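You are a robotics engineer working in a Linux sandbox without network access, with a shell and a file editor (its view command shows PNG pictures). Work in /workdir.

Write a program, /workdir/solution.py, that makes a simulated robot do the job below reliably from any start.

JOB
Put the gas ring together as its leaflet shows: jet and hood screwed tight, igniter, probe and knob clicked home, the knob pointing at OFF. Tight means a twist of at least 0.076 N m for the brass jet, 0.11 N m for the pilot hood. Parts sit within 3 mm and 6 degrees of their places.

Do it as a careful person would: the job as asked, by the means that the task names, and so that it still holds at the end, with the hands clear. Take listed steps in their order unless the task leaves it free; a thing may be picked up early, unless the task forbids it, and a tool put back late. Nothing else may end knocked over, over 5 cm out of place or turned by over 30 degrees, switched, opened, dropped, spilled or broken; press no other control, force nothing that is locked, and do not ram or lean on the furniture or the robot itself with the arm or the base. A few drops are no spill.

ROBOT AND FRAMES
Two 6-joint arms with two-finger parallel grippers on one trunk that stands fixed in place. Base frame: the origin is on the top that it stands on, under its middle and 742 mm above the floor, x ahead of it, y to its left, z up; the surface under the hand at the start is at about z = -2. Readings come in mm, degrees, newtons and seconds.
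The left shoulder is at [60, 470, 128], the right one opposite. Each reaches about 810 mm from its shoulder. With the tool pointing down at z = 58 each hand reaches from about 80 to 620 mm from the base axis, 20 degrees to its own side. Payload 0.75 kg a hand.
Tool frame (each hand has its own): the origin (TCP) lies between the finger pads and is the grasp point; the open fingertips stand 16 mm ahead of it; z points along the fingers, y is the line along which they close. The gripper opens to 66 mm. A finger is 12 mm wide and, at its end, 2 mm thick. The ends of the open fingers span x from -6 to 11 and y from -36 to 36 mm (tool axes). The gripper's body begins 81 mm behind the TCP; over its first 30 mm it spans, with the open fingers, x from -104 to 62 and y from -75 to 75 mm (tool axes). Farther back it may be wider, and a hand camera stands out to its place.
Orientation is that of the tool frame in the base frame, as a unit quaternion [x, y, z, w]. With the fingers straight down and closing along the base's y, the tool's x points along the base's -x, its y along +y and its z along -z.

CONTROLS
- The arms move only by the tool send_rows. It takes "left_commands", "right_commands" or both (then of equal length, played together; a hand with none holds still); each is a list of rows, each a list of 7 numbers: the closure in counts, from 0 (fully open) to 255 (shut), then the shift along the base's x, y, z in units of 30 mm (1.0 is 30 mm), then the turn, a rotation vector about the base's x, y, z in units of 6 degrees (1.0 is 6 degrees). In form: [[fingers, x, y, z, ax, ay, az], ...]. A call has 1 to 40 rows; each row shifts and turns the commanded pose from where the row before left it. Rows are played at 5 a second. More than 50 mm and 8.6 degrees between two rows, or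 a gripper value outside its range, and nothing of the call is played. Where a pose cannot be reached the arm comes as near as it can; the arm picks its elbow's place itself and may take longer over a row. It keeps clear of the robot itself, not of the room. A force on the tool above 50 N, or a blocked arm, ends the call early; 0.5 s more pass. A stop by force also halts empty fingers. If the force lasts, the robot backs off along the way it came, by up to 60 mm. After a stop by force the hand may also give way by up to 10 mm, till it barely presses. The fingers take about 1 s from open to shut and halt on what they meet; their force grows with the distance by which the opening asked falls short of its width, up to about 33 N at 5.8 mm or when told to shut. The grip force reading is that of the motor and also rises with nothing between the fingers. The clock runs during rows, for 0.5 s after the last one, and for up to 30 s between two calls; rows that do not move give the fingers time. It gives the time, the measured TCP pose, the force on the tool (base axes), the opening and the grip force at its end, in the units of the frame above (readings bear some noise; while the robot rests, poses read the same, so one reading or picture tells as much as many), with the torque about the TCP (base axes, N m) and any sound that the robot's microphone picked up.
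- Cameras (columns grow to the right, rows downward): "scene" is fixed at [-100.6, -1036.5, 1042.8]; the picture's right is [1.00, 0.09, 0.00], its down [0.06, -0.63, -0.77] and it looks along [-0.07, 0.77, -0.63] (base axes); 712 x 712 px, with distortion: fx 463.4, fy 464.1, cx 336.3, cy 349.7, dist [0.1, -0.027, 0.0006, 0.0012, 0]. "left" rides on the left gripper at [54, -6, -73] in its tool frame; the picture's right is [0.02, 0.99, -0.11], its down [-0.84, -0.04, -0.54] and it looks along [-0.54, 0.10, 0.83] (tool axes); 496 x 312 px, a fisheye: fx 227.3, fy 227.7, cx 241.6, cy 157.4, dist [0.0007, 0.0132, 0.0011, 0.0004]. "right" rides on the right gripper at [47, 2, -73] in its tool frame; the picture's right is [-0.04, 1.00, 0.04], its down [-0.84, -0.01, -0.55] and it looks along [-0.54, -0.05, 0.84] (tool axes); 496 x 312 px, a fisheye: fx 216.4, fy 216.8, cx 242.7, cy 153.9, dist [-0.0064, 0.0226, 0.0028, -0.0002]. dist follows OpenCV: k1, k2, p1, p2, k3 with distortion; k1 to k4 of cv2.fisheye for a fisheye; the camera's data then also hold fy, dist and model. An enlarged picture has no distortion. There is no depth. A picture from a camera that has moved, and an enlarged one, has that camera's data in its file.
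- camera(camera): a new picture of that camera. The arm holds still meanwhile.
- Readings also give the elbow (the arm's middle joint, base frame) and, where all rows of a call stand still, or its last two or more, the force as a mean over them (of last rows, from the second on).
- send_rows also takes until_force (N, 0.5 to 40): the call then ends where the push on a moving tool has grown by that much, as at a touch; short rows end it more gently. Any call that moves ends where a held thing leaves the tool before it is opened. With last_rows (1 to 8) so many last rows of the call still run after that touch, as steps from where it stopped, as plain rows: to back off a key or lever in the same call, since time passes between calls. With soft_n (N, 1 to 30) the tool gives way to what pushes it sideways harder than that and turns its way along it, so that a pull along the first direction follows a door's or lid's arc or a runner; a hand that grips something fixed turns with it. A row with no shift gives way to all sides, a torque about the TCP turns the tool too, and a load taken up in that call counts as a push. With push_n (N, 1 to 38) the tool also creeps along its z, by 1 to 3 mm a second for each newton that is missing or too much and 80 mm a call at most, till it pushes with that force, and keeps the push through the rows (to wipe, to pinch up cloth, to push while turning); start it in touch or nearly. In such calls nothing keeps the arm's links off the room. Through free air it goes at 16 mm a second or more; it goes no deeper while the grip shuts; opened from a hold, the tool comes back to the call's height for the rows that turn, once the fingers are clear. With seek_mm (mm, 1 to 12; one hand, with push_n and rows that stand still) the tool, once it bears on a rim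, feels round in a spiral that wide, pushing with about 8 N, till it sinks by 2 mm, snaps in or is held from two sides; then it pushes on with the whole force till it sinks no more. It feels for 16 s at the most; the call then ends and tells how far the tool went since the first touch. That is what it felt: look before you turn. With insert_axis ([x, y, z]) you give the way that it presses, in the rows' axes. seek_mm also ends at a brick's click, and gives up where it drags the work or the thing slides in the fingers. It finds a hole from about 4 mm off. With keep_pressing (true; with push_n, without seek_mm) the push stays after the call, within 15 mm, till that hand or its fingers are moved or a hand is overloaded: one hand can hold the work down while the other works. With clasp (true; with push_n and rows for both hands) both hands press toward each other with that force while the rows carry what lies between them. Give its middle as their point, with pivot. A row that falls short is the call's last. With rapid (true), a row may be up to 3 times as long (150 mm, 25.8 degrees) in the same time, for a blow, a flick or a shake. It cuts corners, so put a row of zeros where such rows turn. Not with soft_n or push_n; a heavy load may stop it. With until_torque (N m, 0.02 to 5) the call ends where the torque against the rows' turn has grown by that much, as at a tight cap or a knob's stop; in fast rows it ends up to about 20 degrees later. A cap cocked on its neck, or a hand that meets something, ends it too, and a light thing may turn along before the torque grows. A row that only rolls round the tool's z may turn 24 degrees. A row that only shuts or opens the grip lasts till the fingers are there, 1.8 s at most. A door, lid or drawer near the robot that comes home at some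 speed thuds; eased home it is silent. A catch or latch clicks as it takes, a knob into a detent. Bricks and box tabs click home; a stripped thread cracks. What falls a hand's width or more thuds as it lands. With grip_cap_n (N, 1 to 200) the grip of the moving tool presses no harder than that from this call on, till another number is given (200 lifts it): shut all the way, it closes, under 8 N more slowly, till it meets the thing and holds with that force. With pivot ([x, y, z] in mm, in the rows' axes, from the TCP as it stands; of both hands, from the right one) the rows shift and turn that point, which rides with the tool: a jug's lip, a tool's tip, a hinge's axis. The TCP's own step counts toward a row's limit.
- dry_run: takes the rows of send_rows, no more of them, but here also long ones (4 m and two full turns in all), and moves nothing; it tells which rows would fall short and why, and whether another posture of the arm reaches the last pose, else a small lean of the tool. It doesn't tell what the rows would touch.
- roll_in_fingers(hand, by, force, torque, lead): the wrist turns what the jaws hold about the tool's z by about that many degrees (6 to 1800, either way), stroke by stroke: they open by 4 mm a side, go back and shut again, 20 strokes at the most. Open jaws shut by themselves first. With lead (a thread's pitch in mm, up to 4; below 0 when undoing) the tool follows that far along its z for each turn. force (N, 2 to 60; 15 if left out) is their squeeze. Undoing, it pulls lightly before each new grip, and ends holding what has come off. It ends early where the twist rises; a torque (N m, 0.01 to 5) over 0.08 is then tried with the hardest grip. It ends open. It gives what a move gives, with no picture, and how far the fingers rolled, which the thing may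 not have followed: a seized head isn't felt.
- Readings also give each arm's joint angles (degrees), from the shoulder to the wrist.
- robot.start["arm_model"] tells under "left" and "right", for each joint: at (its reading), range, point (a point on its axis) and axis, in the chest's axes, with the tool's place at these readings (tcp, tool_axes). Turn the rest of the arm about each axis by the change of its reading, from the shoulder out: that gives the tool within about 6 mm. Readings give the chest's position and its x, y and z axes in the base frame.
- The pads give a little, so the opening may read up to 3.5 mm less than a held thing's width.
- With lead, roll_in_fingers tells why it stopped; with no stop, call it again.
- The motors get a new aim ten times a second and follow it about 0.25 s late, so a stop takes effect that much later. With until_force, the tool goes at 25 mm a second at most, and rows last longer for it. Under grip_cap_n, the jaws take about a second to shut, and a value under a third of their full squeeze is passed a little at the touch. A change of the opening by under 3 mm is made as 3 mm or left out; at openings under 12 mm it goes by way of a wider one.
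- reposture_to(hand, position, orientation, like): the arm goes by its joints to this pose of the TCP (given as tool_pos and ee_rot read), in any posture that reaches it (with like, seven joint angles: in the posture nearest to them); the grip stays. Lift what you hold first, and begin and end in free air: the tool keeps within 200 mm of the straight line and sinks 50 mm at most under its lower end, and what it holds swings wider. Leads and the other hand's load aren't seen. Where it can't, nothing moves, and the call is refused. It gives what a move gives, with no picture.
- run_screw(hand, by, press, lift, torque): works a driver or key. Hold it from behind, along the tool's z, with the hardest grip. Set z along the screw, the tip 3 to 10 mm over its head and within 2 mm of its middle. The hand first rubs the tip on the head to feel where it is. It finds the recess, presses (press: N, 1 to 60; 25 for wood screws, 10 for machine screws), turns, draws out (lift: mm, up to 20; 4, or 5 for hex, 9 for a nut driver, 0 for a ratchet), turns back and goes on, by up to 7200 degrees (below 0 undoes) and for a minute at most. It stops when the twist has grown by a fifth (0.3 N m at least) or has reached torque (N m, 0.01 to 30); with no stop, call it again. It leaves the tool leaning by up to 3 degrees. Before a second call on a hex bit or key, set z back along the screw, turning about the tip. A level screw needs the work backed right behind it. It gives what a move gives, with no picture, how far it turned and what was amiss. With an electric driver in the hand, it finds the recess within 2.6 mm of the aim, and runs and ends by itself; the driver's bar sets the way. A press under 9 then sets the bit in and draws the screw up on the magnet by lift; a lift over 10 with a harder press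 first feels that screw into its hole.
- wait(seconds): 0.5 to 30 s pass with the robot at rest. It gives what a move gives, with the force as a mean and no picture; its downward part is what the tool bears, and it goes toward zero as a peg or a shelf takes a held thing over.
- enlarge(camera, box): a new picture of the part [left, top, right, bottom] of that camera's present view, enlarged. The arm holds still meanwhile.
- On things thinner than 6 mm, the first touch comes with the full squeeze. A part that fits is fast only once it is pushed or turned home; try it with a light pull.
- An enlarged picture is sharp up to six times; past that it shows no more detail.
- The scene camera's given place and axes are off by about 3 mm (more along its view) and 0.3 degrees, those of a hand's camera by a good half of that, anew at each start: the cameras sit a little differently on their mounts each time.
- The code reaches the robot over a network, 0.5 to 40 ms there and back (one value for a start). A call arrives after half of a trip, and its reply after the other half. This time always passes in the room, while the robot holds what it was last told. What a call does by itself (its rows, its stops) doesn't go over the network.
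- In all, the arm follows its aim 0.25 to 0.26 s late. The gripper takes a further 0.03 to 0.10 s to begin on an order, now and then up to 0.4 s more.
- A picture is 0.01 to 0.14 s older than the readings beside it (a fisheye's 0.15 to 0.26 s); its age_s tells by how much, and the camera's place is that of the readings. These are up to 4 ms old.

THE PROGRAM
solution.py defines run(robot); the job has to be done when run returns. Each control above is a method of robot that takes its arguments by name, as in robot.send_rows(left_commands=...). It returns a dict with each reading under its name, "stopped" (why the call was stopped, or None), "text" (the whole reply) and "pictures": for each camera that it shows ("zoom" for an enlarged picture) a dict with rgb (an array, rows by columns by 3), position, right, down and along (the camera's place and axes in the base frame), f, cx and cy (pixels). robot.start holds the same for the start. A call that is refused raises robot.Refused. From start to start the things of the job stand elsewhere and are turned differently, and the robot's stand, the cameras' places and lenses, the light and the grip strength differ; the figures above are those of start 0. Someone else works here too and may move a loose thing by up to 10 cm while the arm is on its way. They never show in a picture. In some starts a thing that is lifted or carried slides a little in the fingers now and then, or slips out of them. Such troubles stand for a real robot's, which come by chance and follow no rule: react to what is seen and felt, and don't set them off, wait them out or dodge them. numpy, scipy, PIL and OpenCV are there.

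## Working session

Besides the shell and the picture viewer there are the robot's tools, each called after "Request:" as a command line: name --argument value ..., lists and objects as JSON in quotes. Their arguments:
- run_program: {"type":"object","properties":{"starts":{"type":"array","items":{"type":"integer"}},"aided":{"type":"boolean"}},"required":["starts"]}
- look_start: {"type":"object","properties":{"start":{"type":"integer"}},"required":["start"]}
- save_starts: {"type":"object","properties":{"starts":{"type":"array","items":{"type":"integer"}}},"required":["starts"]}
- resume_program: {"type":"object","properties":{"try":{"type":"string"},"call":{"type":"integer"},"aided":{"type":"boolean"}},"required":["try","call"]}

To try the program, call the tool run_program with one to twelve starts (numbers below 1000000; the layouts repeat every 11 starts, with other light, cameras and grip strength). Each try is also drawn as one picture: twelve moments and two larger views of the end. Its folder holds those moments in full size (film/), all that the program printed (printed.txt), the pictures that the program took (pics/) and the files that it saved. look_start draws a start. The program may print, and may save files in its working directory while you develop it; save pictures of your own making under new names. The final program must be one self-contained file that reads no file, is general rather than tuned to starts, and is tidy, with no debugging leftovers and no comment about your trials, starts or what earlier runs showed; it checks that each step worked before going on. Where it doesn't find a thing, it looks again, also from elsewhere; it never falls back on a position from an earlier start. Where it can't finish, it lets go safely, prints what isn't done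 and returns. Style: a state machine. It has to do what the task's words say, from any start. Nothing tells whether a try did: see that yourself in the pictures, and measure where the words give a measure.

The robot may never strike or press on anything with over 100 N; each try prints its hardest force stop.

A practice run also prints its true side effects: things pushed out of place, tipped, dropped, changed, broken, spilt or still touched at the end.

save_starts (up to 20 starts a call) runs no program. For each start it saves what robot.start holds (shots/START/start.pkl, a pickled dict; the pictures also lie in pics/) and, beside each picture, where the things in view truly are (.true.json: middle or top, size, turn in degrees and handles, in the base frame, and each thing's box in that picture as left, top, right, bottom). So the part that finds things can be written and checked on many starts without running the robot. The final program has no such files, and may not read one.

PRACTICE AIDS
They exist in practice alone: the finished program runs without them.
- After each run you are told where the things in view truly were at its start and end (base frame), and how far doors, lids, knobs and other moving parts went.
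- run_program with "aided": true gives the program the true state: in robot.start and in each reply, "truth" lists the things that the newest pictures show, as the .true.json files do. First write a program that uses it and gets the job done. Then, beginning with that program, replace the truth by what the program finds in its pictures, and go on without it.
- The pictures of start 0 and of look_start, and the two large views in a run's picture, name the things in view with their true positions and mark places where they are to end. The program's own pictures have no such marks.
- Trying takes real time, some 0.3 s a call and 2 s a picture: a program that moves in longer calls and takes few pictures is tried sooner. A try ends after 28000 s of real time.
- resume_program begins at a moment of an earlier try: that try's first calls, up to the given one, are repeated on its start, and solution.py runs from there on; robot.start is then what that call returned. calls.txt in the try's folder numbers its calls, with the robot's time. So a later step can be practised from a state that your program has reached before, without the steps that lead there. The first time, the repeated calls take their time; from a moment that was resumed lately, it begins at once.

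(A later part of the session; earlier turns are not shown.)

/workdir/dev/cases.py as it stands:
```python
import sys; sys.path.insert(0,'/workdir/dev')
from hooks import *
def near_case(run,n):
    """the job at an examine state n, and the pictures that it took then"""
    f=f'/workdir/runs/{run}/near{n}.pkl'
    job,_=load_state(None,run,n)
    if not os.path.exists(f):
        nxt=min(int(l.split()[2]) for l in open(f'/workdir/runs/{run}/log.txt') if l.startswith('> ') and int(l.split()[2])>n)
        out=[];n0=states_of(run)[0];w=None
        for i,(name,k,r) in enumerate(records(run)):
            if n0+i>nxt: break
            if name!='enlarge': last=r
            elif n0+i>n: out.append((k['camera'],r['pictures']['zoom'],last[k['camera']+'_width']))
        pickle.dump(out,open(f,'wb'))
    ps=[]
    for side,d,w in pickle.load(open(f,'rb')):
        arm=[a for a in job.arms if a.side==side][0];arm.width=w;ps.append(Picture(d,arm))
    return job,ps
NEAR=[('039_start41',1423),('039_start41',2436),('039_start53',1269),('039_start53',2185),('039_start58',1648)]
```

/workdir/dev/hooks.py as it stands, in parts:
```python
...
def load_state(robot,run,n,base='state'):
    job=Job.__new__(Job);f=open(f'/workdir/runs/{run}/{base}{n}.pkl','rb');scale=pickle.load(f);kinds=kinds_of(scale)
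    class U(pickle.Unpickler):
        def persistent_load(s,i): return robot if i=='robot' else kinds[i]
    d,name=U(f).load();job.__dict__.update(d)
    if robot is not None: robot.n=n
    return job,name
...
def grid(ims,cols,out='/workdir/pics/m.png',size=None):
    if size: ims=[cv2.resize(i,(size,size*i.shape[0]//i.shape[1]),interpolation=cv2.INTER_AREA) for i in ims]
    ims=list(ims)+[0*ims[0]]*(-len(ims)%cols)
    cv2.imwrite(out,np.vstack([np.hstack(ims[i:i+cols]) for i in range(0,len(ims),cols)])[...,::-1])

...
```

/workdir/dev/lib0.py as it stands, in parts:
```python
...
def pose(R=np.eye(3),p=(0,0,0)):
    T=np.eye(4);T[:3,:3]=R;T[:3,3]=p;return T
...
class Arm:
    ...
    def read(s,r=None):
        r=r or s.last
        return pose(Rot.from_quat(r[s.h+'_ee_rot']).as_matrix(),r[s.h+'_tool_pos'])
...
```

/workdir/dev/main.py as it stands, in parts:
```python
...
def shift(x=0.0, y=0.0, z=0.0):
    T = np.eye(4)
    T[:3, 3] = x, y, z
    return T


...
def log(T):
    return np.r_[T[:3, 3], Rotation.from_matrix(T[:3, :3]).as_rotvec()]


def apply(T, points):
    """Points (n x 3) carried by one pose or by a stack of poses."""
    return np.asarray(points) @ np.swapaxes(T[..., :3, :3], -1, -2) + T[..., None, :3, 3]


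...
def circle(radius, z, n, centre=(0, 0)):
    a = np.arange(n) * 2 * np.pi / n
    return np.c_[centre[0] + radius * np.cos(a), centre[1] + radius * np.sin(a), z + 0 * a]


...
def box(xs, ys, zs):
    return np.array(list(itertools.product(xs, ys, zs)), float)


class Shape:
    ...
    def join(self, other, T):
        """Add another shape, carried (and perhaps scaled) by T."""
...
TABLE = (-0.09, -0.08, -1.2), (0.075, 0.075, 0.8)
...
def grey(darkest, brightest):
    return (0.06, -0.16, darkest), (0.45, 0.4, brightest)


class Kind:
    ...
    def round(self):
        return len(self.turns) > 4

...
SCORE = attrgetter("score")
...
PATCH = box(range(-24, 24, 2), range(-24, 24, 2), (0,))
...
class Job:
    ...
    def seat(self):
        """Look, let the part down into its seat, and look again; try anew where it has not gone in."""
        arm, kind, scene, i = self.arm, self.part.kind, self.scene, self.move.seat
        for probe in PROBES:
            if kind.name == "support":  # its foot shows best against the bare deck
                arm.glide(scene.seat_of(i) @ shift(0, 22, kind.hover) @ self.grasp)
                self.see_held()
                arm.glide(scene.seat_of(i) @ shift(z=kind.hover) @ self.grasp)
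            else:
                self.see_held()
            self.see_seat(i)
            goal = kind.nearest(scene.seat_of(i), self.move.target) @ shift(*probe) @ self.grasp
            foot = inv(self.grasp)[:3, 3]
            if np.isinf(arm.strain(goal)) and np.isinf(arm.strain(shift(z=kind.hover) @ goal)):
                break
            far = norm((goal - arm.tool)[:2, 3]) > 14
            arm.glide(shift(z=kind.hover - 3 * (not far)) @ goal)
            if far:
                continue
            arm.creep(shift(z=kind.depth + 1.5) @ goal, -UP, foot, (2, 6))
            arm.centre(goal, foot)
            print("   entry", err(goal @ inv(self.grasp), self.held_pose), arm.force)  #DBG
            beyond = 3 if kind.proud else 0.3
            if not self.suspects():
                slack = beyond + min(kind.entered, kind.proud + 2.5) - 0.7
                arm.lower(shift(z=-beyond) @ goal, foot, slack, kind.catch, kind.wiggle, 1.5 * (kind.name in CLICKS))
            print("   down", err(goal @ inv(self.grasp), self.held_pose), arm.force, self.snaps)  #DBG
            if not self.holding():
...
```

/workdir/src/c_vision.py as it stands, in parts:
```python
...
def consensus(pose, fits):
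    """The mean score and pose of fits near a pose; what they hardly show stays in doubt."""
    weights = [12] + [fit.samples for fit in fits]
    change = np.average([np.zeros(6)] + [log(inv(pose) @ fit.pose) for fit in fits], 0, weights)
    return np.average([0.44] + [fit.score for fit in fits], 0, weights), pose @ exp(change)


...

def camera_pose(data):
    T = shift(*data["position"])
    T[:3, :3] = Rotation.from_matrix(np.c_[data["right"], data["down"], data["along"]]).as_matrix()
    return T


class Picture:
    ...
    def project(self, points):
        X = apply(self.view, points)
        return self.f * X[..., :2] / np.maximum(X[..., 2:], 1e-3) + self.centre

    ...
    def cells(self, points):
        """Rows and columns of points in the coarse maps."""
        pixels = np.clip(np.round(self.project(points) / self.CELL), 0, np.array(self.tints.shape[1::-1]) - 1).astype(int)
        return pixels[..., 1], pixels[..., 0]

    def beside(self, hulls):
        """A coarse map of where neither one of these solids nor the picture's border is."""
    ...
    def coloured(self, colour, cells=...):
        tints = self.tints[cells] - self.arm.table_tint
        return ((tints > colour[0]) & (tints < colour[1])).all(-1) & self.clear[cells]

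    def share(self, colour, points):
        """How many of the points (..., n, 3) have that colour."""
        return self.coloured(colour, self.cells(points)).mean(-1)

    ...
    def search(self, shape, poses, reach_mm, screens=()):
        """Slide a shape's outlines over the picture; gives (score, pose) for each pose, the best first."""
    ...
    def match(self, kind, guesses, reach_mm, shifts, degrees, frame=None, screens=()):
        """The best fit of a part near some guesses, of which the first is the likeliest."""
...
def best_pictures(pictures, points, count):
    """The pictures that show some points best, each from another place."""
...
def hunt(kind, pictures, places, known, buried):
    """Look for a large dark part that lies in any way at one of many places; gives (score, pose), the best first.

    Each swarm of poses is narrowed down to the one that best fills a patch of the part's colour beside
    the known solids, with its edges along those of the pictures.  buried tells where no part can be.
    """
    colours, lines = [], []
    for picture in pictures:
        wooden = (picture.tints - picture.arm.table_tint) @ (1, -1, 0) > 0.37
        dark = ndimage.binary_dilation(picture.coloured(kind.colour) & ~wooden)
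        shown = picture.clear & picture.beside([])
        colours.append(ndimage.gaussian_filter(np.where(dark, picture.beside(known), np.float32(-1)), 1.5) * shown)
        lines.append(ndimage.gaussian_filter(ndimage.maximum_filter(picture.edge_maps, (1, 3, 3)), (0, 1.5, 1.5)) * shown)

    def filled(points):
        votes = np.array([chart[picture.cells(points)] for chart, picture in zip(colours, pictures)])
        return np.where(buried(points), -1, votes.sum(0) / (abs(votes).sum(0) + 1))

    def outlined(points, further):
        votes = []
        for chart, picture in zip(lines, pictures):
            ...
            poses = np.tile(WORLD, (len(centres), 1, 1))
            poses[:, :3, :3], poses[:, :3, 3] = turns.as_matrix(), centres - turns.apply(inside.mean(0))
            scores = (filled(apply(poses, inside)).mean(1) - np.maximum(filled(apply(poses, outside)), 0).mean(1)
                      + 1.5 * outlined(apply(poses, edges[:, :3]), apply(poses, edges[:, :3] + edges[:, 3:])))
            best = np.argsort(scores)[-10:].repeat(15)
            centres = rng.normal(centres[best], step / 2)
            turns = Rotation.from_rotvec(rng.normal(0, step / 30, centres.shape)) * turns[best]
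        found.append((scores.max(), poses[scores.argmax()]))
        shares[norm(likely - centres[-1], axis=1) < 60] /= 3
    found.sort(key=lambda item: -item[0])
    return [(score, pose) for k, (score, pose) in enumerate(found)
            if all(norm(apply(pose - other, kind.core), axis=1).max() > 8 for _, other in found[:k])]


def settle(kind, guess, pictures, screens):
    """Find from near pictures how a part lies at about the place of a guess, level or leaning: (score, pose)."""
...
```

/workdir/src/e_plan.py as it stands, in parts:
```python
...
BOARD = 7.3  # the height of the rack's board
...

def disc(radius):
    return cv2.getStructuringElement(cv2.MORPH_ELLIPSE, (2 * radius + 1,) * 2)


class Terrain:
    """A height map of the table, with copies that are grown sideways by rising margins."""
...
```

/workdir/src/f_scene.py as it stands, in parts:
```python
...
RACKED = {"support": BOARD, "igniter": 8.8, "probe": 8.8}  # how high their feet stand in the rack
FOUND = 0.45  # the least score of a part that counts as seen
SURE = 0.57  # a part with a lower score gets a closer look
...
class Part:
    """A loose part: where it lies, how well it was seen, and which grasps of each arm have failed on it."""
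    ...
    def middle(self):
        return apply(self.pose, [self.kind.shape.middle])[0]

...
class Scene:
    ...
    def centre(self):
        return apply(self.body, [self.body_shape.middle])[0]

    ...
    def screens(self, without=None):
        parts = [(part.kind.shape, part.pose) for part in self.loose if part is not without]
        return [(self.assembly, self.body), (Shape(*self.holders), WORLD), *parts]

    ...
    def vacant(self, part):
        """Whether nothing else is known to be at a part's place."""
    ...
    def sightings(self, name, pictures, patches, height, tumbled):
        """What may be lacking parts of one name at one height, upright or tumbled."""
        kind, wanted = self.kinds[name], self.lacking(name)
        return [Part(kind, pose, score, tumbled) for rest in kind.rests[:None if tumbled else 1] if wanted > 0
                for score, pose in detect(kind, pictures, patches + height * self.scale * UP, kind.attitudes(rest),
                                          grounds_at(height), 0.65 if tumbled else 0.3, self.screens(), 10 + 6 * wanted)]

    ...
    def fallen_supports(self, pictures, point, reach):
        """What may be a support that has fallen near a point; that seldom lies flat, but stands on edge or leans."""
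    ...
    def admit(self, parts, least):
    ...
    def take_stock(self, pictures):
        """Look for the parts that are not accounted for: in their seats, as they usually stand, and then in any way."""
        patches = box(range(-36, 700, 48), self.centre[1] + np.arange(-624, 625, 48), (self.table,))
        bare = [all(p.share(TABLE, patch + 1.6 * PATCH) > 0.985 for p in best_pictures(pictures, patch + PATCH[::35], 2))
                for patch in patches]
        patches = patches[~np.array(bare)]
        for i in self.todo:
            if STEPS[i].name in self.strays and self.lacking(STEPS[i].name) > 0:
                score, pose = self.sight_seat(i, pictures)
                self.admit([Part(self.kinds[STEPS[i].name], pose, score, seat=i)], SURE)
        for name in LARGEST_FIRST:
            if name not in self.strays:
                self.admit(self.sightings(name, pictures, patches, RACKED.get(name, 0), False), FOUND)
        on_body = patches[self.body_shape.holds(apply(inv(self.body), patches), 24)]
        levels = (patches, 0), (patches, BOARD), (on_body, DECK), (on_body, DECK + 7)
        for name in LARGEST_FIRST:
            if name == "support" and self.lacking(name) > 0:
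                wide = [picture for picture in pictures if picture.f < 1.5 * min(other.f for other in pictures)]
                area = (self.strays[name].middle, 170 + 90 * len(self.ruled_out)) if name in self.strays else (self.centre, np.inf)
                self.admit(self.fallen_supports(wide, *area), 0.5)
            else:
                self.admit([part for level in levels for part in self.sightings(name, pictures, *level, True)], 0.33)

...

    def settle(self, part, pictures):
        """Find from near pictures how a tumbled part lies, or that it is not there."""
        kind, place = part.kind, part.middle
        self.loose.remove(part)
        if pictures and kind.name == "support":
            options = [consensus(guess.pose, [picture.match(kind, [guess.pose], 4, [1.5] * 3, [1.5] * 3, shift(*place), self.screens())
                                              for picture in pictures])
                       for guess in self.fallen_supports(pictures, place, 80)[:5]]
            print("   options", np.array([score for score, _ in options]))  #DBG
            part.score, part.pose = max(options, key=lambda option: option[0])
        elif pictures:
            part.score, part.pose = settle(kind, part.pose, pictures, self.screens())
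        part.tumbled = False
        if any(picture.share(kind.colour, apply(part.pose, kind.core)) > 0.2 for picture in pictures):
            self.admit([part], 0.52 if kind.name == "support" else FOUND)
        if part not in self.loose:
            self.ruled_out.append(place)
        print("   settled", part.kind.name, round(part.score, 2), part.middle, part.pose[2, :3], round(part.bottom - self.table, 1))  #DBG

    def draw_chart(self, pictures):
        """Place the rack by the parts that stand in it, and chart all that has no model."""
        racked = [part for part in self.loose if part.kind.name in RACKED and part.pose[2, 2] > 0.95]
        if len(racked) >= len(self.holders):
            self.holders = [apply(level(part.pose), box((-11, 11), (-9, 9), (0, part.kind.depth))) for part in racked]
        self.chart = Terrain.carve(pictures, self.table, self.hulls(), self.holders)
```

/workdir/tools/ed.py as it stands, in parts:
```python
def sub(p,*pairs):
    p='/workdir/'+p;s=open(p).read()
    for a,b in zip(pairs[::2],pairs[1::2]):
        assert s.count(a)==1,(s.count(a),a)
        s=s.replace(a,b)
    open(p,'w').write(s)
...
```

```bash
cd /workdir/dev; cat > t45.py <<'E'
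from cases import *
import io,contextlib
for run in sys.argv[1:]:
    L=open(f'/workdir/runs/{run}/log.txt').readlines();n=None
    for i,l in enumerate(L):
        if l.startswith('> examine'): n=int(l.split()[2])
        m=re.search(r'settled support ([\d.]+) \[(.*?)\]',l)
        if m:
            try:
                job,ps=near_case(run,n);sc=job.scene;part=[p for p in sc.loose if p.tumbled and p.kind.name=='support'][0]
            except Exception as e: print(run,n,'skip',e);continue
            t=time.time();o=io.StringIO()
            with contextlib.redirect_stdout(o): sc.settle(part,ps[4::5])
            print(run[-4:],n,round(time.time()-t),'old',m[1],'new',round(part.score,2),'moved',round(norm(part.middle-np.array(m[2].split(),float))),part in sc.loose,o.getvalue().split('\n')[0].strip(),flush=True)
E
export OMP_NUM_THREADS=1; python3 t45.py 040_start200{2,3,4,5} > /tmp/a.txt & python3 t45.py 040_start20{06,07,08,09,10,11} > /tmp/b.txt; wait; cat /tmp/a.txt /tmp/b.txt
```

```text
2002 155 6 old 0.23 new 0.32 moved 44 False options [0.26 0.29 0.32 0.25 0.16]
2002 178 6 old 0.71 new 0.67 moved 3 True options [0.67 0.35 0.34 0.35 0.54]
2002 694 6 old 0.73 new 0.73 moved 0 True options [0.73 0.55 0.44 0.49 0.33]
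2002 844 6 old 0.75 new 0.75 moved 0 True options [0.75 0.42 0.36 0.3  0.24]
2002 1097 6 old 0.73 new 0.72 moved 0 True options [0.72 0.32 0.33 0.36 0.29]
2003 643 6 old 0.49 new 0.49 moved 1 False options [0.49 0.31 0.29 0.24 0.23]
2003 791 6 old 0.59 new 0.59 moved 0 True options [0.59 0.32 0.27 0.1  0.28]
2003 883 6 old 0.71 new 0.71 moved 0 True options [0.71 0.52 0.34 0.49 0.37]
2003 1052 5 old 0.3 new 0.36 moved 63 False options [0.34 0.32 0.36 0.33 0.31]
2003 1074 5 old 0.73 new 0.73 moved 0 True options [0.73 0.37 0.41 0.33 0.29]
2003 1235 5 old 0.71 new 0.71 moved 0 True options [0.71 0.32 0.22 0.4  0.31]
2003 1329 6 old 0.72 new 0.72 moved 0 True options [0.72 0.22 0.25 0.27 0.34]
2003 1416 5 old 0.74 new 0.74 moved 0 True options [0.74 0.4  0.37 0.45 0.33]
2003 1504 6 old 0.67 new 0.67 moved 0 True options [0.67 0.32 0.25 0.26 0.23]
2004 981 6 old 0.72 new 0.72 moved 0 True options [0.72 0.5  0.37 0.35 0.34]
2004 1261 6 old 0.68 new 0.74 moved 48 False options [0.68 0.31 0.39 0.74 0.4 ]
2004 1420 6 old 0.72 new 0.71 moved 0 True options [0.71 0.34 0.35 0.24 0.25]
2004 1510 6 old 0.72 new 0.72 moved 0 True options [0.72 0.31 0.31 0.37 0.3 ]
2005 840 6 old 0.25 new 0.35 moved 72 False options [0.35 0.23 0.28 0.28 0.34]
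2005 862 6 old 0.39 new 0.41 moved 9 False options [0.41 0.4  0.28 0.39 0.41]
2005 887 6 old 0.25 new 0.33 moved 68 False options [0.27 0.25 0.33 0.22 0.25]
2005 1412 6 old 0.74 new 0.74 moved 0 True options [0.74 0.39 0.47 0.36 0.34]
2005 1537 6 old 0.76 new 0.76 moved 0 True options [0.76 0.42 0.26 0.36 0.27]
2005 1855 6 old 0.7 new 0.42 moved 76 False options [0.34 0.35 0.3  0.23 0.42]
2005 1983 6 old 0.72 new 0.72 moved 0 True options [0.72 0.31 0.27 0.28 0.29]
2005 2274 6 old 0.35 new 0.72 moved 132 True options [0.44 0.72 0.4  0.34 0.41]
2005 2296 6 old 0.28 new 0.33 moved 19 False options [0.27 0.27 0.33 0.28 0.31]
2005 2321 6 old 0.43 new 0.65 moved 67 True options [0.49 0.55 0.47 0.65 0.49]
2005 2462 7 old 0.72 new 0.73 moved 0 True options [0.73 0.36 0.36 0.29 0.35]
2005 2560 6 old 0.73 new 0.73 moved 0 True options [0.73 0.33 0.29 0.23 0.24]
2006 646 6 old 0.75 new 0.75 moved 0 True options [0.75 0.37 0.5  0.54 0.33]
2006 880 6 old 0.74 new 0.76 moved 0 True options [0.76 0.41 0.3  0.26 0.31]
2006 1033 6 old 0.74 new 0.75 moved 0 True options [0.75 0.36 0.29 0.25 0.3 ]
2006 1129 6 old 0.76 new 0.76 moved 0 True options [0.76 0.42 0.35 0.33 0.36]
2006 1313 6 old 0.78 new 0.78 moved 0 True options [0.78 0.35 0.38 0.3  0.32]
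2007 625 5 old 0.74 new 0.76 moved 0 True options [0.76 0.35 0.34 0.38 0.31]
2007 1445 6 old 0.71 new 0.71 moved 0 True options [0.71 0.41 0.32 0.34 0.32]
2007 1628 6 old 0.75 new 0.75 moved 0 True options [0.75 0.31 0.42 0.32 0.3 ]
2008 923 5 old 0.44 new 0.75 moved 31 True options [0.75 0.39 0.46 0.33 0.31]
2008 1303 5 old 0.65 new 0.64 moved 0 True options [0.64 0.44 0.32 0.32 0.37]
2008 1437 5 old 0.46 new 0.52 moved 63 False options [0.52 0.44 0.47 0.49 0.51]
2008 1638 6 old 0.39 new 0.47 moved 15 False options [0.46 0.43 0.42 0.47 0.42]
2008 1985 5 old 0.48 new 0.49 moved 4 False options [0.44 0.49 0.41 0.48 0.4 ]
2008 2007 6 old 0.71 new 0.72 moved 0 True options [0.72 0.44 0.37 0.24 0.32]
2009 938 6 old 0.7 new 0.69 moved 2 True options [0.69 0.42 0.34 0.38 0.38]
2009 1181 6 old 0.67 new 0.68 moved 0 True options [0.68 0.3  0.33 0.31 0.3 ]
2009 1269 6 old 0.76 new 0.76 moved 0 True options [0.76 0.42 0.33 0.28 0.23]
2010 930 6 old 0.72 new 0.73 moved 0 True options [0.73 0.34 0.42 0.29 0.31]
2010 1165 6 old 0.72 new 0.7 moved 0 True options [0.7  0.28 0.41 0.31 0.36]
2010 1306 6 old 0.68 new 0.68 moved 0 True options [0.68 0.33 0.38 0.35 0.33]
2011 711 6 old 0.73 new 0.73 moved 0 True options [0.73 0.37 0.33 0.35 0.41]
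2011 866 6 old 0.73 new 0.73 moved 0 True options [0.73 0.63 0.49 0.35 0.56]
2011 1099 6 old 0.7 new 0.71 moved 0 True options [0.71 0.35 0.28 0.27 0.41]
2011 1263 6 old 0.75 new 0.75 moved 0 True options [0.75 0.37 0.38 0.34 0.21]
```

```bash
cd /workdir; cat > /tmp/e.py <<'E'
import sys;sys.path.insert(0,'/workdir/tools')
from ed import sub
s=open('src/f_scene.py').read()
a=s.index('        if pictures and kind.name == "support":');b=s.index('    def draw_chart')
s=s[:a]+'''        if kind.name == "support":
            options = [consensus(guess.pose, [picture.match(kind, [guess.pose], 4, [1.5] * 3, [1.5] * 3, shift(*place), self.screens())
                                              for picture in pictures])
                       for guess in self.fallen_supports(pictures, place, 80)[:5]]
        else:
            options = [settle(kind, part.pose, pictures, self.screens())]
        print("   settled", kind.name, np.array([score for score, _ in options]), np.array([[picture.share(kind.colour, apply(pose, kind.core)) for picture in pictures] for _, pose in options]).ravel())  #DBG
        known = len(self.loose)
        self.admit([Part(kind, pose, score) for score, pose in options
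                    if any(picture.share(kind.colour, apply(pose, kind.core)) > 0.2 for picture in pictures)], FOUND, 1)
        if len(self.loose) > known:
            self.loose[-1].examined = True
        else:
            self.ruled_out.append(place)

'''+s[b:]
open('/tmp/f_scene_try.py','w').write(s)
sub('src/c_vision.py','< 60] /= 3','< 100] /= 3')
E
python3 /tmp/e.py; python3 tools/build.py; cd dev; cat > t46.py <<'E'
from cases import *
import glob
for f in sorted(glob.glob('/workdir/runs/0*/near*.pkl'))[int(sys.argv[1])::2]:
    run=f.split('/')[-2];n=int(f.split('near')[-1][:-4])
    job,ps=near_case(run,n);sc=job.scene;part=[p for p in sc.loose if p.tumbled and p.kind.name=='support'][0];sc.loose.remove(part);kind=part.kind;ps=ps[4::5];place=part.middle
    out=[]
    for g in sc.fallen_supports(ps,place,80)[:5]:
        s,T=consensus(g.pose,[p.match(kind, [g.pose], 4, [1.5] * 3, [1.5] * 3, shift(*place), sc.screens()) for p in ps])
        q=Part(kind,T,s)
        if s>.45 and sc.vacant(q): out.append('%.2f h%.2f c%s %s'%(s,g.score,np.array([p.share(kind.colour,apply(T,kind.core)) for p in ps]).round(1),q.middle.round()))
    print(run[-4:],n,' | '.join(out),flush=True)
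E
export OMP_NUM_THREADS=1; python3 t46.py 0 > /tmp/a.txt & python3 t46.py 1 > /tmp/b.txt; wait; cat /tmp/a.txt /tmp/b.txt | sort
```

```text
2380 lines
2002 1097 0.73 h1.33 c[1.  1.  0.9] [478. -53.  10.]
2002 155 
2002 178 0.72 h1.29 c[0.9 0.9 0.9] [ 392. -108.   48.]
2002 694 0.73 h1.47 c[1. 1. 1.] [340. -75.  10.] | 0.60 h1.15 c[1.  0.8 0.9] [345. -89.  47.]
2002 844 0.75 h1.52 c[1. 1. 1.] [374. -53.   9.]
2003 1052 
2003 1074 0.73 h1.16 c[1.  0.9 1. ] [358.  26.   4.]
2003 1235 0.71 h1.21 c[1. 1. 1.] [380.  42.   4.] | 0.46 h1.03 c[1.  1.  0.9] [381.  43.   9.]
2003 1329 0.72 h1.34 c[0.8 0.8 0.9] [131. -50.  -3.]
2003 1416 0.74 h1.36 c[0.6 0.8 0.9] [ 189. -128.   -2.] | 0.49 h0.89 c[0.5 0.5 1. ] [ 194. -124.  -18.]
2003 1504 0.67 h1.37 c[1.  0.9 0.9] [ 201. -150.   -3.]
2003 643 
2003 791 0.60 h1.18 c[1. 1. 1.] [391.  -7.  47.]
2003 883 0.71 h1.29 c[1. 1. 1.] [358.  48.   4.] | 0.52 h0.97 c[1.  0.9 0.9] [358.  31.  44.] | 0.55 h0.95 c[1.  0.9 0.8] [357.  32.  44.]
2004 1261 0.68 h1.23 c[0.9 1.  1. ] [ 426. -141.   42.]
2004 1420 0.71 h1.42 c[1.  1.  0.9] [415. -72.  -1.]
2004 1510 0.72 h1.42 c[1.  1.  0.9] [ 121. -111.   -7.]
2004 981 0.72 h1.09 c[1.  1.  0.9] [197.  15.  71.] | 0.48 h1.03 c[0.9 0.9 0.8] [206.  18.  66.]
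2005 1412 0.68 h1.22 c[0.9 0.9 1. ] [193.  54.  24.] | 0.47 h1.00 c[0.9 1.  1. ] [205.  73.  27.] | 0.66 h0.86 c[0.8 0.4 0.5] [169. -46.   2.]
2005 1537 0.76 h1.22 c[0.3 0.9 0.6] [168. -47.  -1.]
2005 1855 
2005 1983 0.72 h1.35 c[0.6 1.  0.7] [162. -59.  -0.]
2005 2274 0.72 h0.36 c[0.  0.  0.3] [114. -59.  -1.]
2005 2296 
2005 2321 0.45 h1.33 c[1. 1. 1.] [547. 134.  29.] | 0.54 h1.32 c[1. 1. 1.] [527. 129.  36.] | 0.56 h1.32 c[1. 1. 1.] [515. 130.  44.] | 0.53 h1.30 c[1. 1. 1.] [489.  95.  38.] | 0.52 h1.30 c[1. 1. 1.] [506.  97.  33.]
2005 2462 0.72 h1.45 c[1.  0.9 0.9] [114. -59.  -1.]
2005 2560 0.73 h1.43 c[1.  0.9 0.9] [130. -51.  -1.]
2005 840 
2005 862 0.48 h0.63 c[0.4 0.7 0.7] [-9. -6. 72.]
2005 887 
2006 1033 0.74 h1.29 c[1.  0.9 0.9] [428. -83.   6.]
2006 1129 0.76 h1.51 c[1.  1.  0.9] [ 120. -112.   -2.]
2006 1313 0.78 h1.50 c[1. 1. 1.] [120. -45.  -1.]
2006 646 0.75 h1.43 c[1. 1. 1.] [252.  -4.  22.] | 0.46 h1.11 c[1.  0.7 1. ] [254. -28.  50.]
2006 880 0.76 h1.33 c[0.9 1.  1. ] [209. -18.  -2.]
2007 1445 0.71 h1.47 c[1.  0.9 0.9] [510. -54.  -0.]
2007 1628 0.72 h1.21 c[0.4 0.8 0.9] [ 211. -121.   -0.]
2007 625 0.74 h1.37 c[1. 1. 1.] [ 462. -146.   46.]
2008 1303 0.65 h1.39 c[0.9 0.8 1. ] [ 387. -191.   50.]
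2008 1437 0.45 h1.12 c[0.7 0.8 0.6] [569. -66.  36.]
2008 1638 0.46 h1.21 c[1.  0.6 0.7] [561. -60.  44.] | 0.47 h1.18 c[1.  0.6 0.7] [561. -57.  47.]
2008 1985 0.46 h1.13 c[0.9 0.7 0.5] [592.   8.  25.] | 0.54 h1.13 c[0.9 0.9 0.6] [597.  11.  17.]
2008 2007 0.71 h1.16 c[1. 1. 1.] [278.  27.  45.] | 0.50 h1.11 c[1. 1. 1.] [276.  28.  39.]
2008 923 0.74 h1.22 c[1.  1.  0.9] [261.  20.  47.]
2009 1181 0.67 h1.51 c[1. 1. 1.] [363. -39.  -0.]
2009 1269 0.75 h1.49 c[0.6 1.  0.9] [ 120. -134.   -1.]
2009 938 0.68 h1.34 c[0.5 0.8 0.9] [93. 12. -2.]
2010 1165 0.70 h1.22 c[0.9 0.9 1. ] [ 378. -160.   43.]
2010 1306 0.68 h1.43 c[1.  1.  0.9] [411. -81.  -0.]
2010 930 0.73 h1.42 c[0.6 0.9 0.9] [390. -84.   1.]
2011 1099 0.72 h1.22 c[1. 1. 1.] [ 401. -127.   48.]
2011 1263 0.75 h1.42 c[1. 1. 1.] [ 328. -104.    8.]
2011 711 0.73 h1.31 c[1. 1. 1.] [222. 106.  80.]
2011 866 0.73 h1.42 c[1. 1. 1.] [ 351. -111.   16.] | 0.46 h1.07 c[1.  0.9 0.8] [ 352. -116.   54.] | 0.55 h1.04 c[0.9 0.9 0.8] [ 351. -118.   56.]
rt41 1423 0.75 h1.46 c[1. 1. 1.] [244. -72.  21.]
rt41 1445 
rt41 1469 
rt41 1494 
rt41 1672 
rt41 1694 
rt41 2436 0.74 h1.54 c[1. 1. 1.] [244. -72.  20.] | 0.46 h1.13 c[0.9 0.9 0.9] [243. -71.  20.]
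rt41 2459 
rt53 1269 0.73 h1.19 c[1. 1. 1.] [229. 116.  67.] | 0.46 h1.10 c[0.9 1.  1. ] [233.  88.  80.] | 0.54 h1.04 c[1. 1. 1.] [241. 131.  69.]
rt53 1586 0.69 h1.11 c[1. 1. 1.] [230. 117.  66.] | 0.50 h0.93 c[0.9 1.  1. ] [243. 132.  70.]
rt53 1799 
rt53 2185 0.74 h1.52 c[1.  0.9 1. ] [138. -35.   3.] | 0.49 h1.26 c[1.  0.9 1. ] [126. -48.  39.] | 0.54 h1.17 c[0.9 0.7 1. ] [126. -48.  39.]
rt58 1648 0.70 h1.14 c[0.6 1.  0.5] [ 282. -117.   14.]
```

```bash
cd /workdir/dev; cat > t47.py <<'E'
from cases import *
ims=[]
for run,n,P in (('040_start2005',1855,(205.7,20.1,-1)),('040_start2005',2274,(114,-59,-1)),('040_start2003',1052,(358,26,4)),('040_start2003',643,(391,-7,47))):
    job,ps=near_case(run,n);sc=job.scene;k=sc.kinds['support'];P=np.array(P,float)
    for p in ps[4::5]:
        im=(255*(p.rgb/255)**.6).astype(np.uint8);cv2.circle(im,tuple(p.project(P[None])[0].astype(int)),6,(255,0,0),2)
        ims.append(cv2.resize(im,(300,300)))
        m=np.dstack([p.coloured(k.colour),p.coloured(grey(-3,.5)),p.coloured(((.06,-.16,-3),(.45,.4,2)))]).astype(np.uint8)*255
        ims.append(cv2.resize(m,(300,300)))
grid(ims,6)
E
python3 t47.py
```

```text
(no output)
```

View /workdir/pics/m.png

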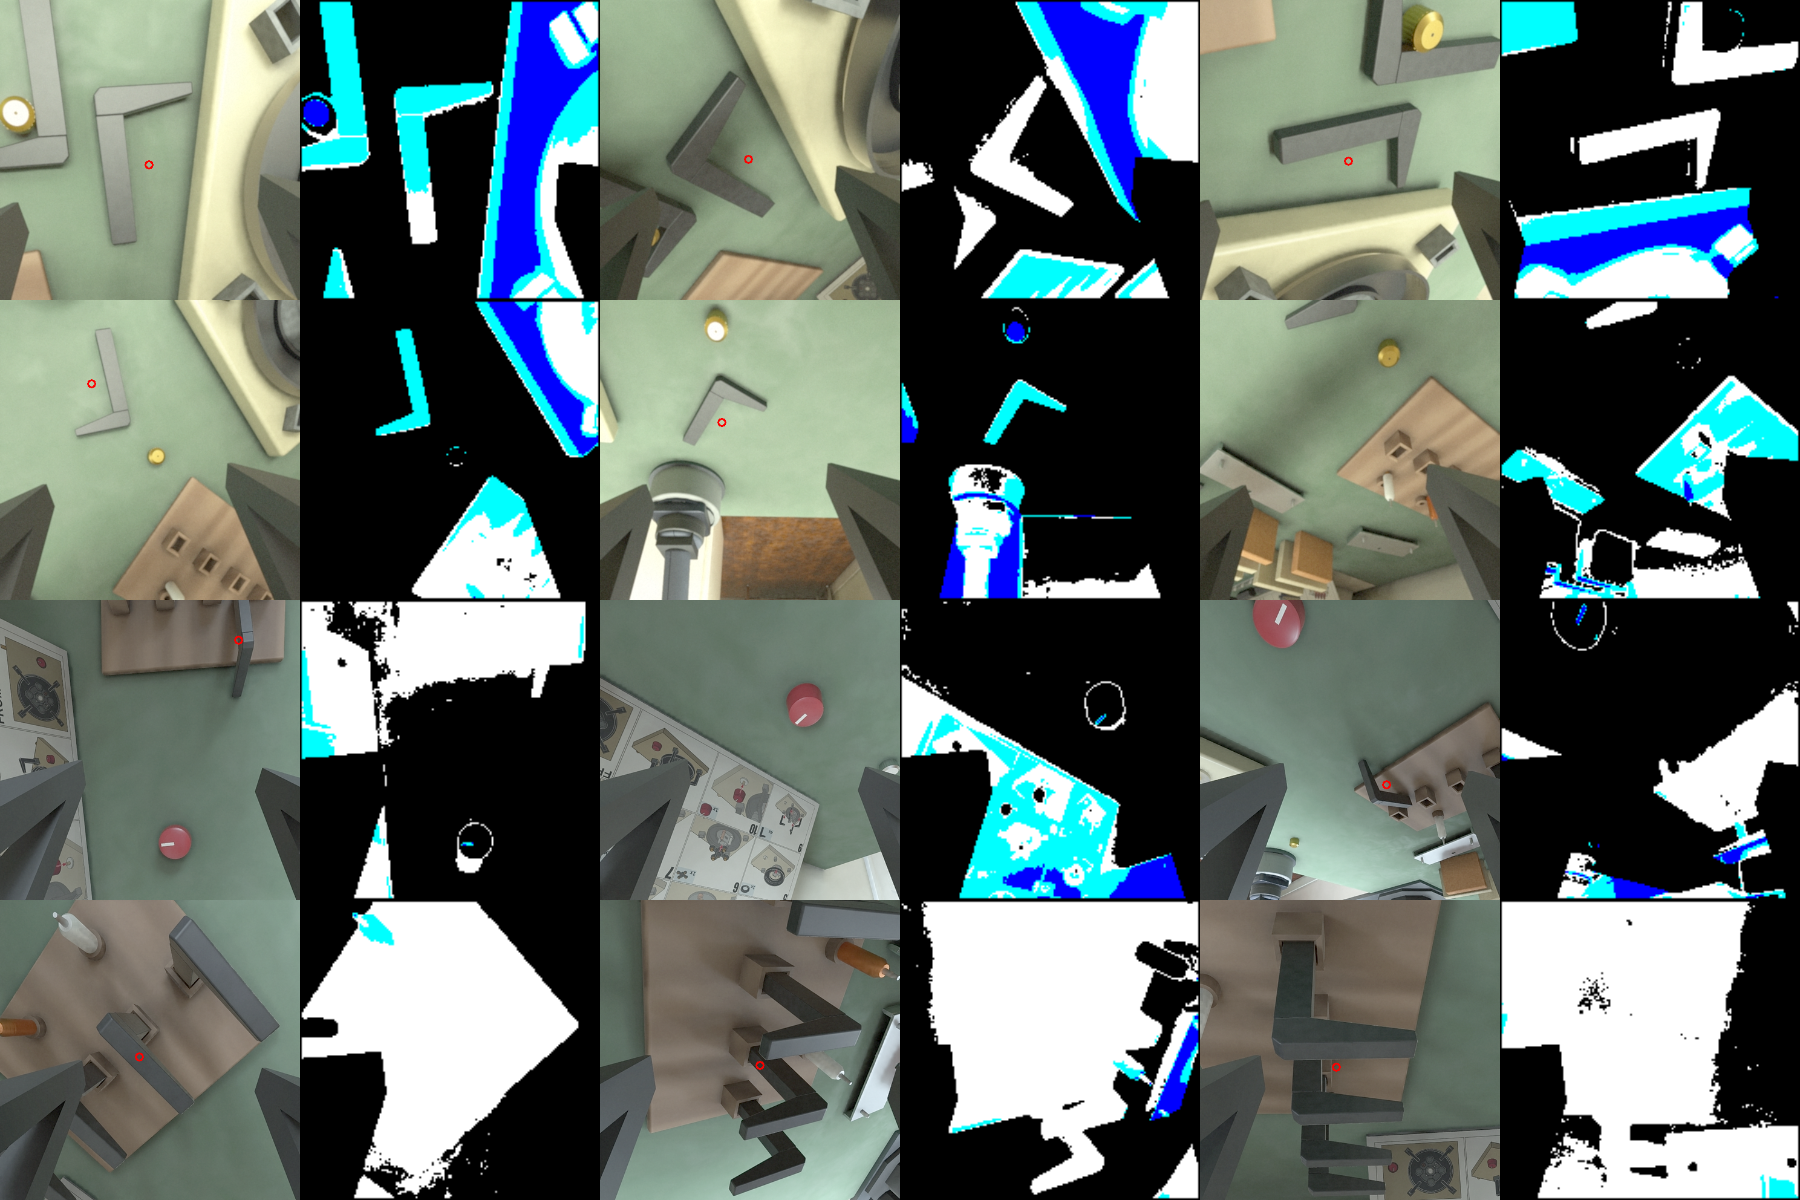

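```bash
cd /workdir; cat > /tmp/e.py <<'E'
import sys;sys.path.insert(0,'/workdir/tools')
from ed import sub
s=open('src/f_scene.py').read()
a=s.index('    def settle(self');b=s.index('    def draw_chart')
s=s[:a]+'''    def settle(self, part, pictures):
        """Find from near pictures how a tumbled part lies, or that it is not there."""
        kind, place = part.kind, part.middle
        self.loose.remove(part)
        screens, options = self.screens(), []
        if pictures and kind.name == "support":
            for guess in self.fallen_supports(pictures, place, 80)[:5]:
                fits = [picture.match(kind, [guess.pose], 4, [1.5] * 3, [1.5] * 3, shift(*place), screens) for picture in pictures]
                options.append(consensus(guess.pose, fits))
        elif pictures:
            options.append(settle(kind, part.pose, pictures, screens))
        part.tumbled = False
        for part.score, part.pose in sorted(options, key=lambda option: -option[0]):
            core = apply(part.pose, kind.core)
            cluttered = self.chart[tuple(Terrain.cells(core).T)].mean() > 2 * BOARD
            print("   settled", part.kind.name, round(part.score, 2), part.middle, part.pose[2, :3], round(part.bottom - self.table, 1), cluttered)  #DBG
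            if any(picture.share(kind.colour, core) > 0.2 for picture in pictures) or part.score > SURE + 0.1:
                self.admit([part], FOUND + 0.17 * cluttered)
            if part in self.loose:
                return
        self.ruled_out.append(place)

'''+s[b:]
open('src/f_scene.py','w').write(s)
sub('src/c_vision.py','''        wooden = (picture.tints - picture.arm.table_tint) @ (1, -1, 0) > 0.37
        dark = ndimage.binary_dilation(picture.coloured(kind.colour) & ~wooden)
        shown = picture.clear & picture.beside([])
        colours.append(ndimage.gaussian_filter(np.where(dark, picture.beside(known), np.float32(-1)), 1.5) * shown)
''','''        warmth = (picture.tints - picture.arm.table_tint) @ (1, -1, 0)  # high for wood and enamel
        dark, glinting = picture.coloured(kind.colour) & (warmth < 0.37), picture.coloured(grey(0, 0.5)) & (warmth < 0.15)
        likeness = ndimage.grey_dilation(np.maximum(dark, 0.3 * glinting, dtype=np.float32), footprint=disc(1))
        shown = picture.clear & picture.beside([])
        colours.append(ndimage.gaussian_filter(np.where(likeness, likeness * picture.beside(known), -1), 1.5) * shown)
''','''def camera_pose(data):''','''def disc(radius):
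    return cv2.getStructuringElement(cv2.MORPH_ELLIPSE, (2 * radius + 1,) * 2)


def camera_pose(data):''')
sub('src/e_plan.py','''def disc(radius):
    return cv2.getStructuringElement(cv2.MORPH_ELLIPSE, (2 * radius + 1,) * 2)


''','')
E
python3 /tmp/e.py; python3 tools/build.py; cd dev; cat > t46.py <<'E'
from cases import *
import glob,io,contextlib
for f in sorted(glob.glob('/workdir/runs/0*/near*.pkl'))[int(sys.argv[1])::2]:
    run=f.split('/')[-2];n=int(f.split('near')[-1][:-4])
    job,ps=near_case(run,n);sc=job.scene;part=[p for p in sc.loose if p.tumbled and p.kind.name=='support'][0];o=io.StringIO()
    with contextlib.redirect_stdout(o): sc.settle(part,ps[4::5])
    L=[l for l in o.getvalue().split('\n') if 'settled' in l]
    print(run[-4:],n,'%.2f %s'%(part.score,part.middle.round().astype(int)) if part in sc.loose else 'no '+L[0].split()[2]+L[0][-6:],end=';  ',flush=True)
E
export OMP_NUM_THREADS=1; python3 t46.py 0 > /tmp/a.txt & python3 t46.py 1 > /tmp/b.txt; wait; cat /tmp/a.txt /tmp/b.txt
```

```text
2384 lines
rt41 1423 0.75 [244 -72  21];  rt41 1469 no 0.3 False;  rt41 1672 no 0.19 False;  rt41 2436 0.74 [244 -72  20];  rt53 1269 0.74 [229 116  67];  rt53 1799 no 0.42 False;  rt58 1648 0.67 [ 282 -114   14];  2002 155 no 0.45 False;  2002 694 0.73 [340 -75  10];  2003 1052 no 0.34 False;  2003 1235 0.71 [380  42   4];  2003 1416 0.74 [ 189 -128   -3];  2003 643 no 0.34 False;  2003 883 0.71 [358  48   4];  2004 1420 0.71 [415 -72  -1];  2004 981 0.73 [197  15  71];  2005 1537 0.76 [168 -47  -1];  2005 1983 0.72 [162 -59   0];  2005 2296 no 0.314 True;  2005 2462 0.74 [114 -59  -1];  2005 840 no 0.38 False;  2005 887 no 0.42 True;  2006 1129 0.76 [ 120 -112   -2];  2006 646 0.75 [252  -4  22];  2007 1445 0.71 [510 -54   0];  2007 625 0.74 [ 462 -146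   46];  2008 1437 0.46 [549 -56  40];  2008 1985 no 0.454 True;  2008 923 0.74 [261  20  47];  2009 1269 0.76 [ 120 -134    0];  2010 1165 0.72 [ 378 -160   43];  2010 930 0.72 [390 -84   1];  2011 1263 0.75 [ 328 -104    8];  2011 866 0.73 [ 351 -111   16];  rt41 1445 no 0.440 True;  rt41 1494 no 0.35 False;  rt41 1694 no 0.243 True;  rt41 2459 no 0.44 False;  rt53 1586 0.69 [229 117  66];  rt53 2185 0.74 [138 -35   3];  2002 1097 0.72 [478 -53  10];  2002 178 0.71 [ 392 -108   49];  2002 844 0.75 [374 -53   9];  2003 1074 0.73 [358  26   4];  2003 1329 0.72 [131 -50  -4];  2003 1504 0.67 [ 201 -150   -3];  2003 791 0.59 [391  -7  47];  2004 1261 0.63 [ 424 -140   42];  2004 1510 0.72 [ 121 -111   -7];  2005 1412 0.74 [193  55  24];  2005 1855 0.69 [206  20  -1];  2005 2274 0.73 [114 -59  -1];  2005 2321 0.55 [536  21  39];  2005 2560 0.73 [130 -51  -1];  2005 862 no 0.449 True;  2006 1033 0.75 [428 -83   6];  2006 1313 0.78 [120 -45  -2];  2006 880 0.76 [209 -18  -2];  2007 1628 0.73 [ 211 -121    0];  2008 1303 0.69 [ 388 -192   49];  2008 1638 0.48 [558 -56  44];  2008 2007 0.72 [278  27  45];  2009 1181 0.67 [363 -39   0];  2009 938 0.69 [93 12 -1];  2010 1306 0.66 [411 -81   0];  2011 1099 0.71 [ 401 -127   48];  2011 711 0.73 [222 106  80];  
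```

```bash
cd /workdir; cat > /tmp/e.py <<'E'
import sys;sys.path.insert(0,'/workdir/tools')
from ed import sub
sub('src/f_scene.py','''            core = apply(part.pose, kind.core)
            cluttered = self.chart[tuple(Terrain.cells(core).T)].mean() > 2 * BOARD
''','',', 1), cluttered)',', 1))','''            if any(picture.share(kind.colour, core) > 0.2 for picture in pictures) or part.score > SURE + 0.1:
                self.admit([part], FOUND + 0.17 * cluttered)
''','''            coloured = any(picture.share(kind.colour, apply(part.pose, kind.core)) > 0.2 for picture in pictures)
            self.admit([part], SURE if kind.name == "support" else FOUND if coloured else np.inf)
''')
E
python3 /tmp/e.py; python3 tools/build.py; cd dev; cat > t48.py <<'E'
from cases import *
for run in sys.argv[1:]:
    L=open(f'/workdir/runs/{run}/log.txt').readlines()
    for i,l in enumerate(L):
        if l.startswith('> take_stock') and any(x.startswith('> search') for x in L[max(0,i-3):i]):
            n=int(l.split()[2]);tr=None
            for x in L[i:]:
                if 'DROP' in x: break
                m=re.search(r'settled support ([\d.]+) \[(.*?)\] \[(.*?)\]',x)
                if m and float(m[1])>.58: tr=np.array(m[2].split()+m[3].split()[2:],float);break
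            job,_=load_state(None,run,n,'stock');self=job.scene;pictures=job.pictures
            if 'support' not in self.strays: continue
            patches = box(range(-36, 700, 48), self.centre[1] + np.arange(-624, 625, 48), (self.table,))
            bare = [all(p.share(TABLE, patch + 1.6 * PATCH) > 0.985 for p in best_pictures(pictures, patch + PATCH[::35], 2)) for patch in patches]
            patches = patches[~np.array(bare)];t=time.time()
            parts=sorted([p for p in self.sightings('support',pictures,patches,BOARD,False) if self.vacant(p)],key=SCORE)[::-1]
            print(run[-4:],n,round(time.time()-t),tr,[(round(float(p.score),2),round(norm(p.middle-tr[:3])) if tr is not None else p.middle.round()) for p in parts[:1]],flush=True)
E
export OMP_NUM_THREADS=1; python3 t48.py 040_start200{2,3,4,5} > /tmp/a.txt & python3 t48.py 040_start20{06,07,08,10,11} > /tmp/b.txt; wait; cat /tmp/a.txt /tmp/b.txt | tr -s ' '
```

```text
2382 lines
2002 694 4 [339.78 -74.98 10.28 0.37] [(0.36, 222)]
2002 844 4 [374.22 -53.36 8.67 -0.12] [(0.38, 173)]
2002 1097 5 [477.55 -53.22 9.76 -0. ] [(0.42, 61)]
2003 643 7 [391.35 -7.07 47.15 1. ] [(0.65, 11)]
2003 791 7 [391.35 -7.07 47.15 1. ] [(0.52, 11)]
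2003 883 4 [357.54 47.69 4.43 0.38] [(0.32, 267)]
2003 1052 4 [358.22 26.21 3.8 0.38] [(0.36, 391)]
2003 1235 8 [380.09 42.18 4.34 -0.17] [(0.39, 233)]
2003 1329 2 [130.63 -49.93 -3.5 0. ] [(0.27, 100)]
2003 1416 3 [ 188.99 -128.17 -2.63 0.01] [(0.37, 193)]
2003 1504 5 [ 201.5 -150.23 -3.53 0.01] [(0.3, 184)]
2004 741 6 None [(0.39, array([197., 57., 40.]))]
2004 981 5 [197.03 15.25 70.93 0.99] [(0.45, 103)]
2004 1261 5 [ 425.49 -141.19 42.04 1. ] [(0.68, 3)]
2004 1420 4 [415.32 -72.1 -1.39 -0.13] [(0.47, 234)]
2004 1510 3 [ 120.57 -111.3 -7.44 -0.01] [(0.38, 148)]
2005 840 6 None [(0.35, array([262., 47., 45.]))]
2005 1412 5 [193.19 54.6 24.1 0.8 ] [(0.45, 262)]
2005 1855 7 [205.73 20.14 -1.14 -0.01] [(0.43, 145)]
2005 2274 6 [114.48 -59.12 -0.86 0.01] [(0.48, 206)]
2005 2560 4 [129.51 -50.81 -0.71 0.01] [(0.34, 183)]
2006 646 3 [251.91 -3.68 21.64 0.68] [(0.29, 142)]
2006 880 5 [208.75 -18.45 -1.73 -0. ] [(0.43, 172)]
2006 1033 5 [428.36 -82.79 6.12 0.01] [(0.41, 207)]
2006 1129 4 [ 119.67 -112.25 -2.47 0.01] [(0.37, 187)]
2006 1313 3 [120.46 -45.14 -1.6 -0. ] [(0.34, 118)]
2007 625 5 [ 462.27 -146.19 45.7 1. ] [(0.64, 1)]
2007 932 5 None [(0.45, array([ 389., -157., 46.]))]
2007 1347 7 [509.88 -54.25 0.04 0.01] [(0.36, 106)]
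2007 1628 3 [ 210.88 -121.13 -0.31 -0.01] [(0.55, 53)]
2008 680 6 None [(0.38, array([287., 22., 49.]))]
2008 814 4 None [(0.36, array([ 366., -208., 49.]))]
2008 1303 5 [ 386.87 -191.62 49.68 0.98] [(0.73, 2)]
2008 1638 5 [277.93 26.88 45.31 0.31] [(0.36, 296)]
2010 760 5 None [(0.42, array([218., 26., 45.]))]
2010 930 5 [390.12 -83.7 1.25 -0.14] [(0.5, 167)]
2010 1165 5 [ 378.24 -160.07 43.19 1. ] [(0.4, 243)]
2010 1306 4 [410.71 -80.98 -0.38 -0.12] [(0.41, 200)]
2011 711 9 [222.33 105.74 79.73 0.98] [(0.39, 107)]
2011 866 5 [ 350.72 -110.63 16.31 0.18] [(0.47, 212)]
2011 1099 5 [ 401.33 -127.24 48.36 1. ] [(0.65, 3)]
2011 1263 5 [ 328.41 -104.24 7.94 -0.18] [(0.36, 238)]
```

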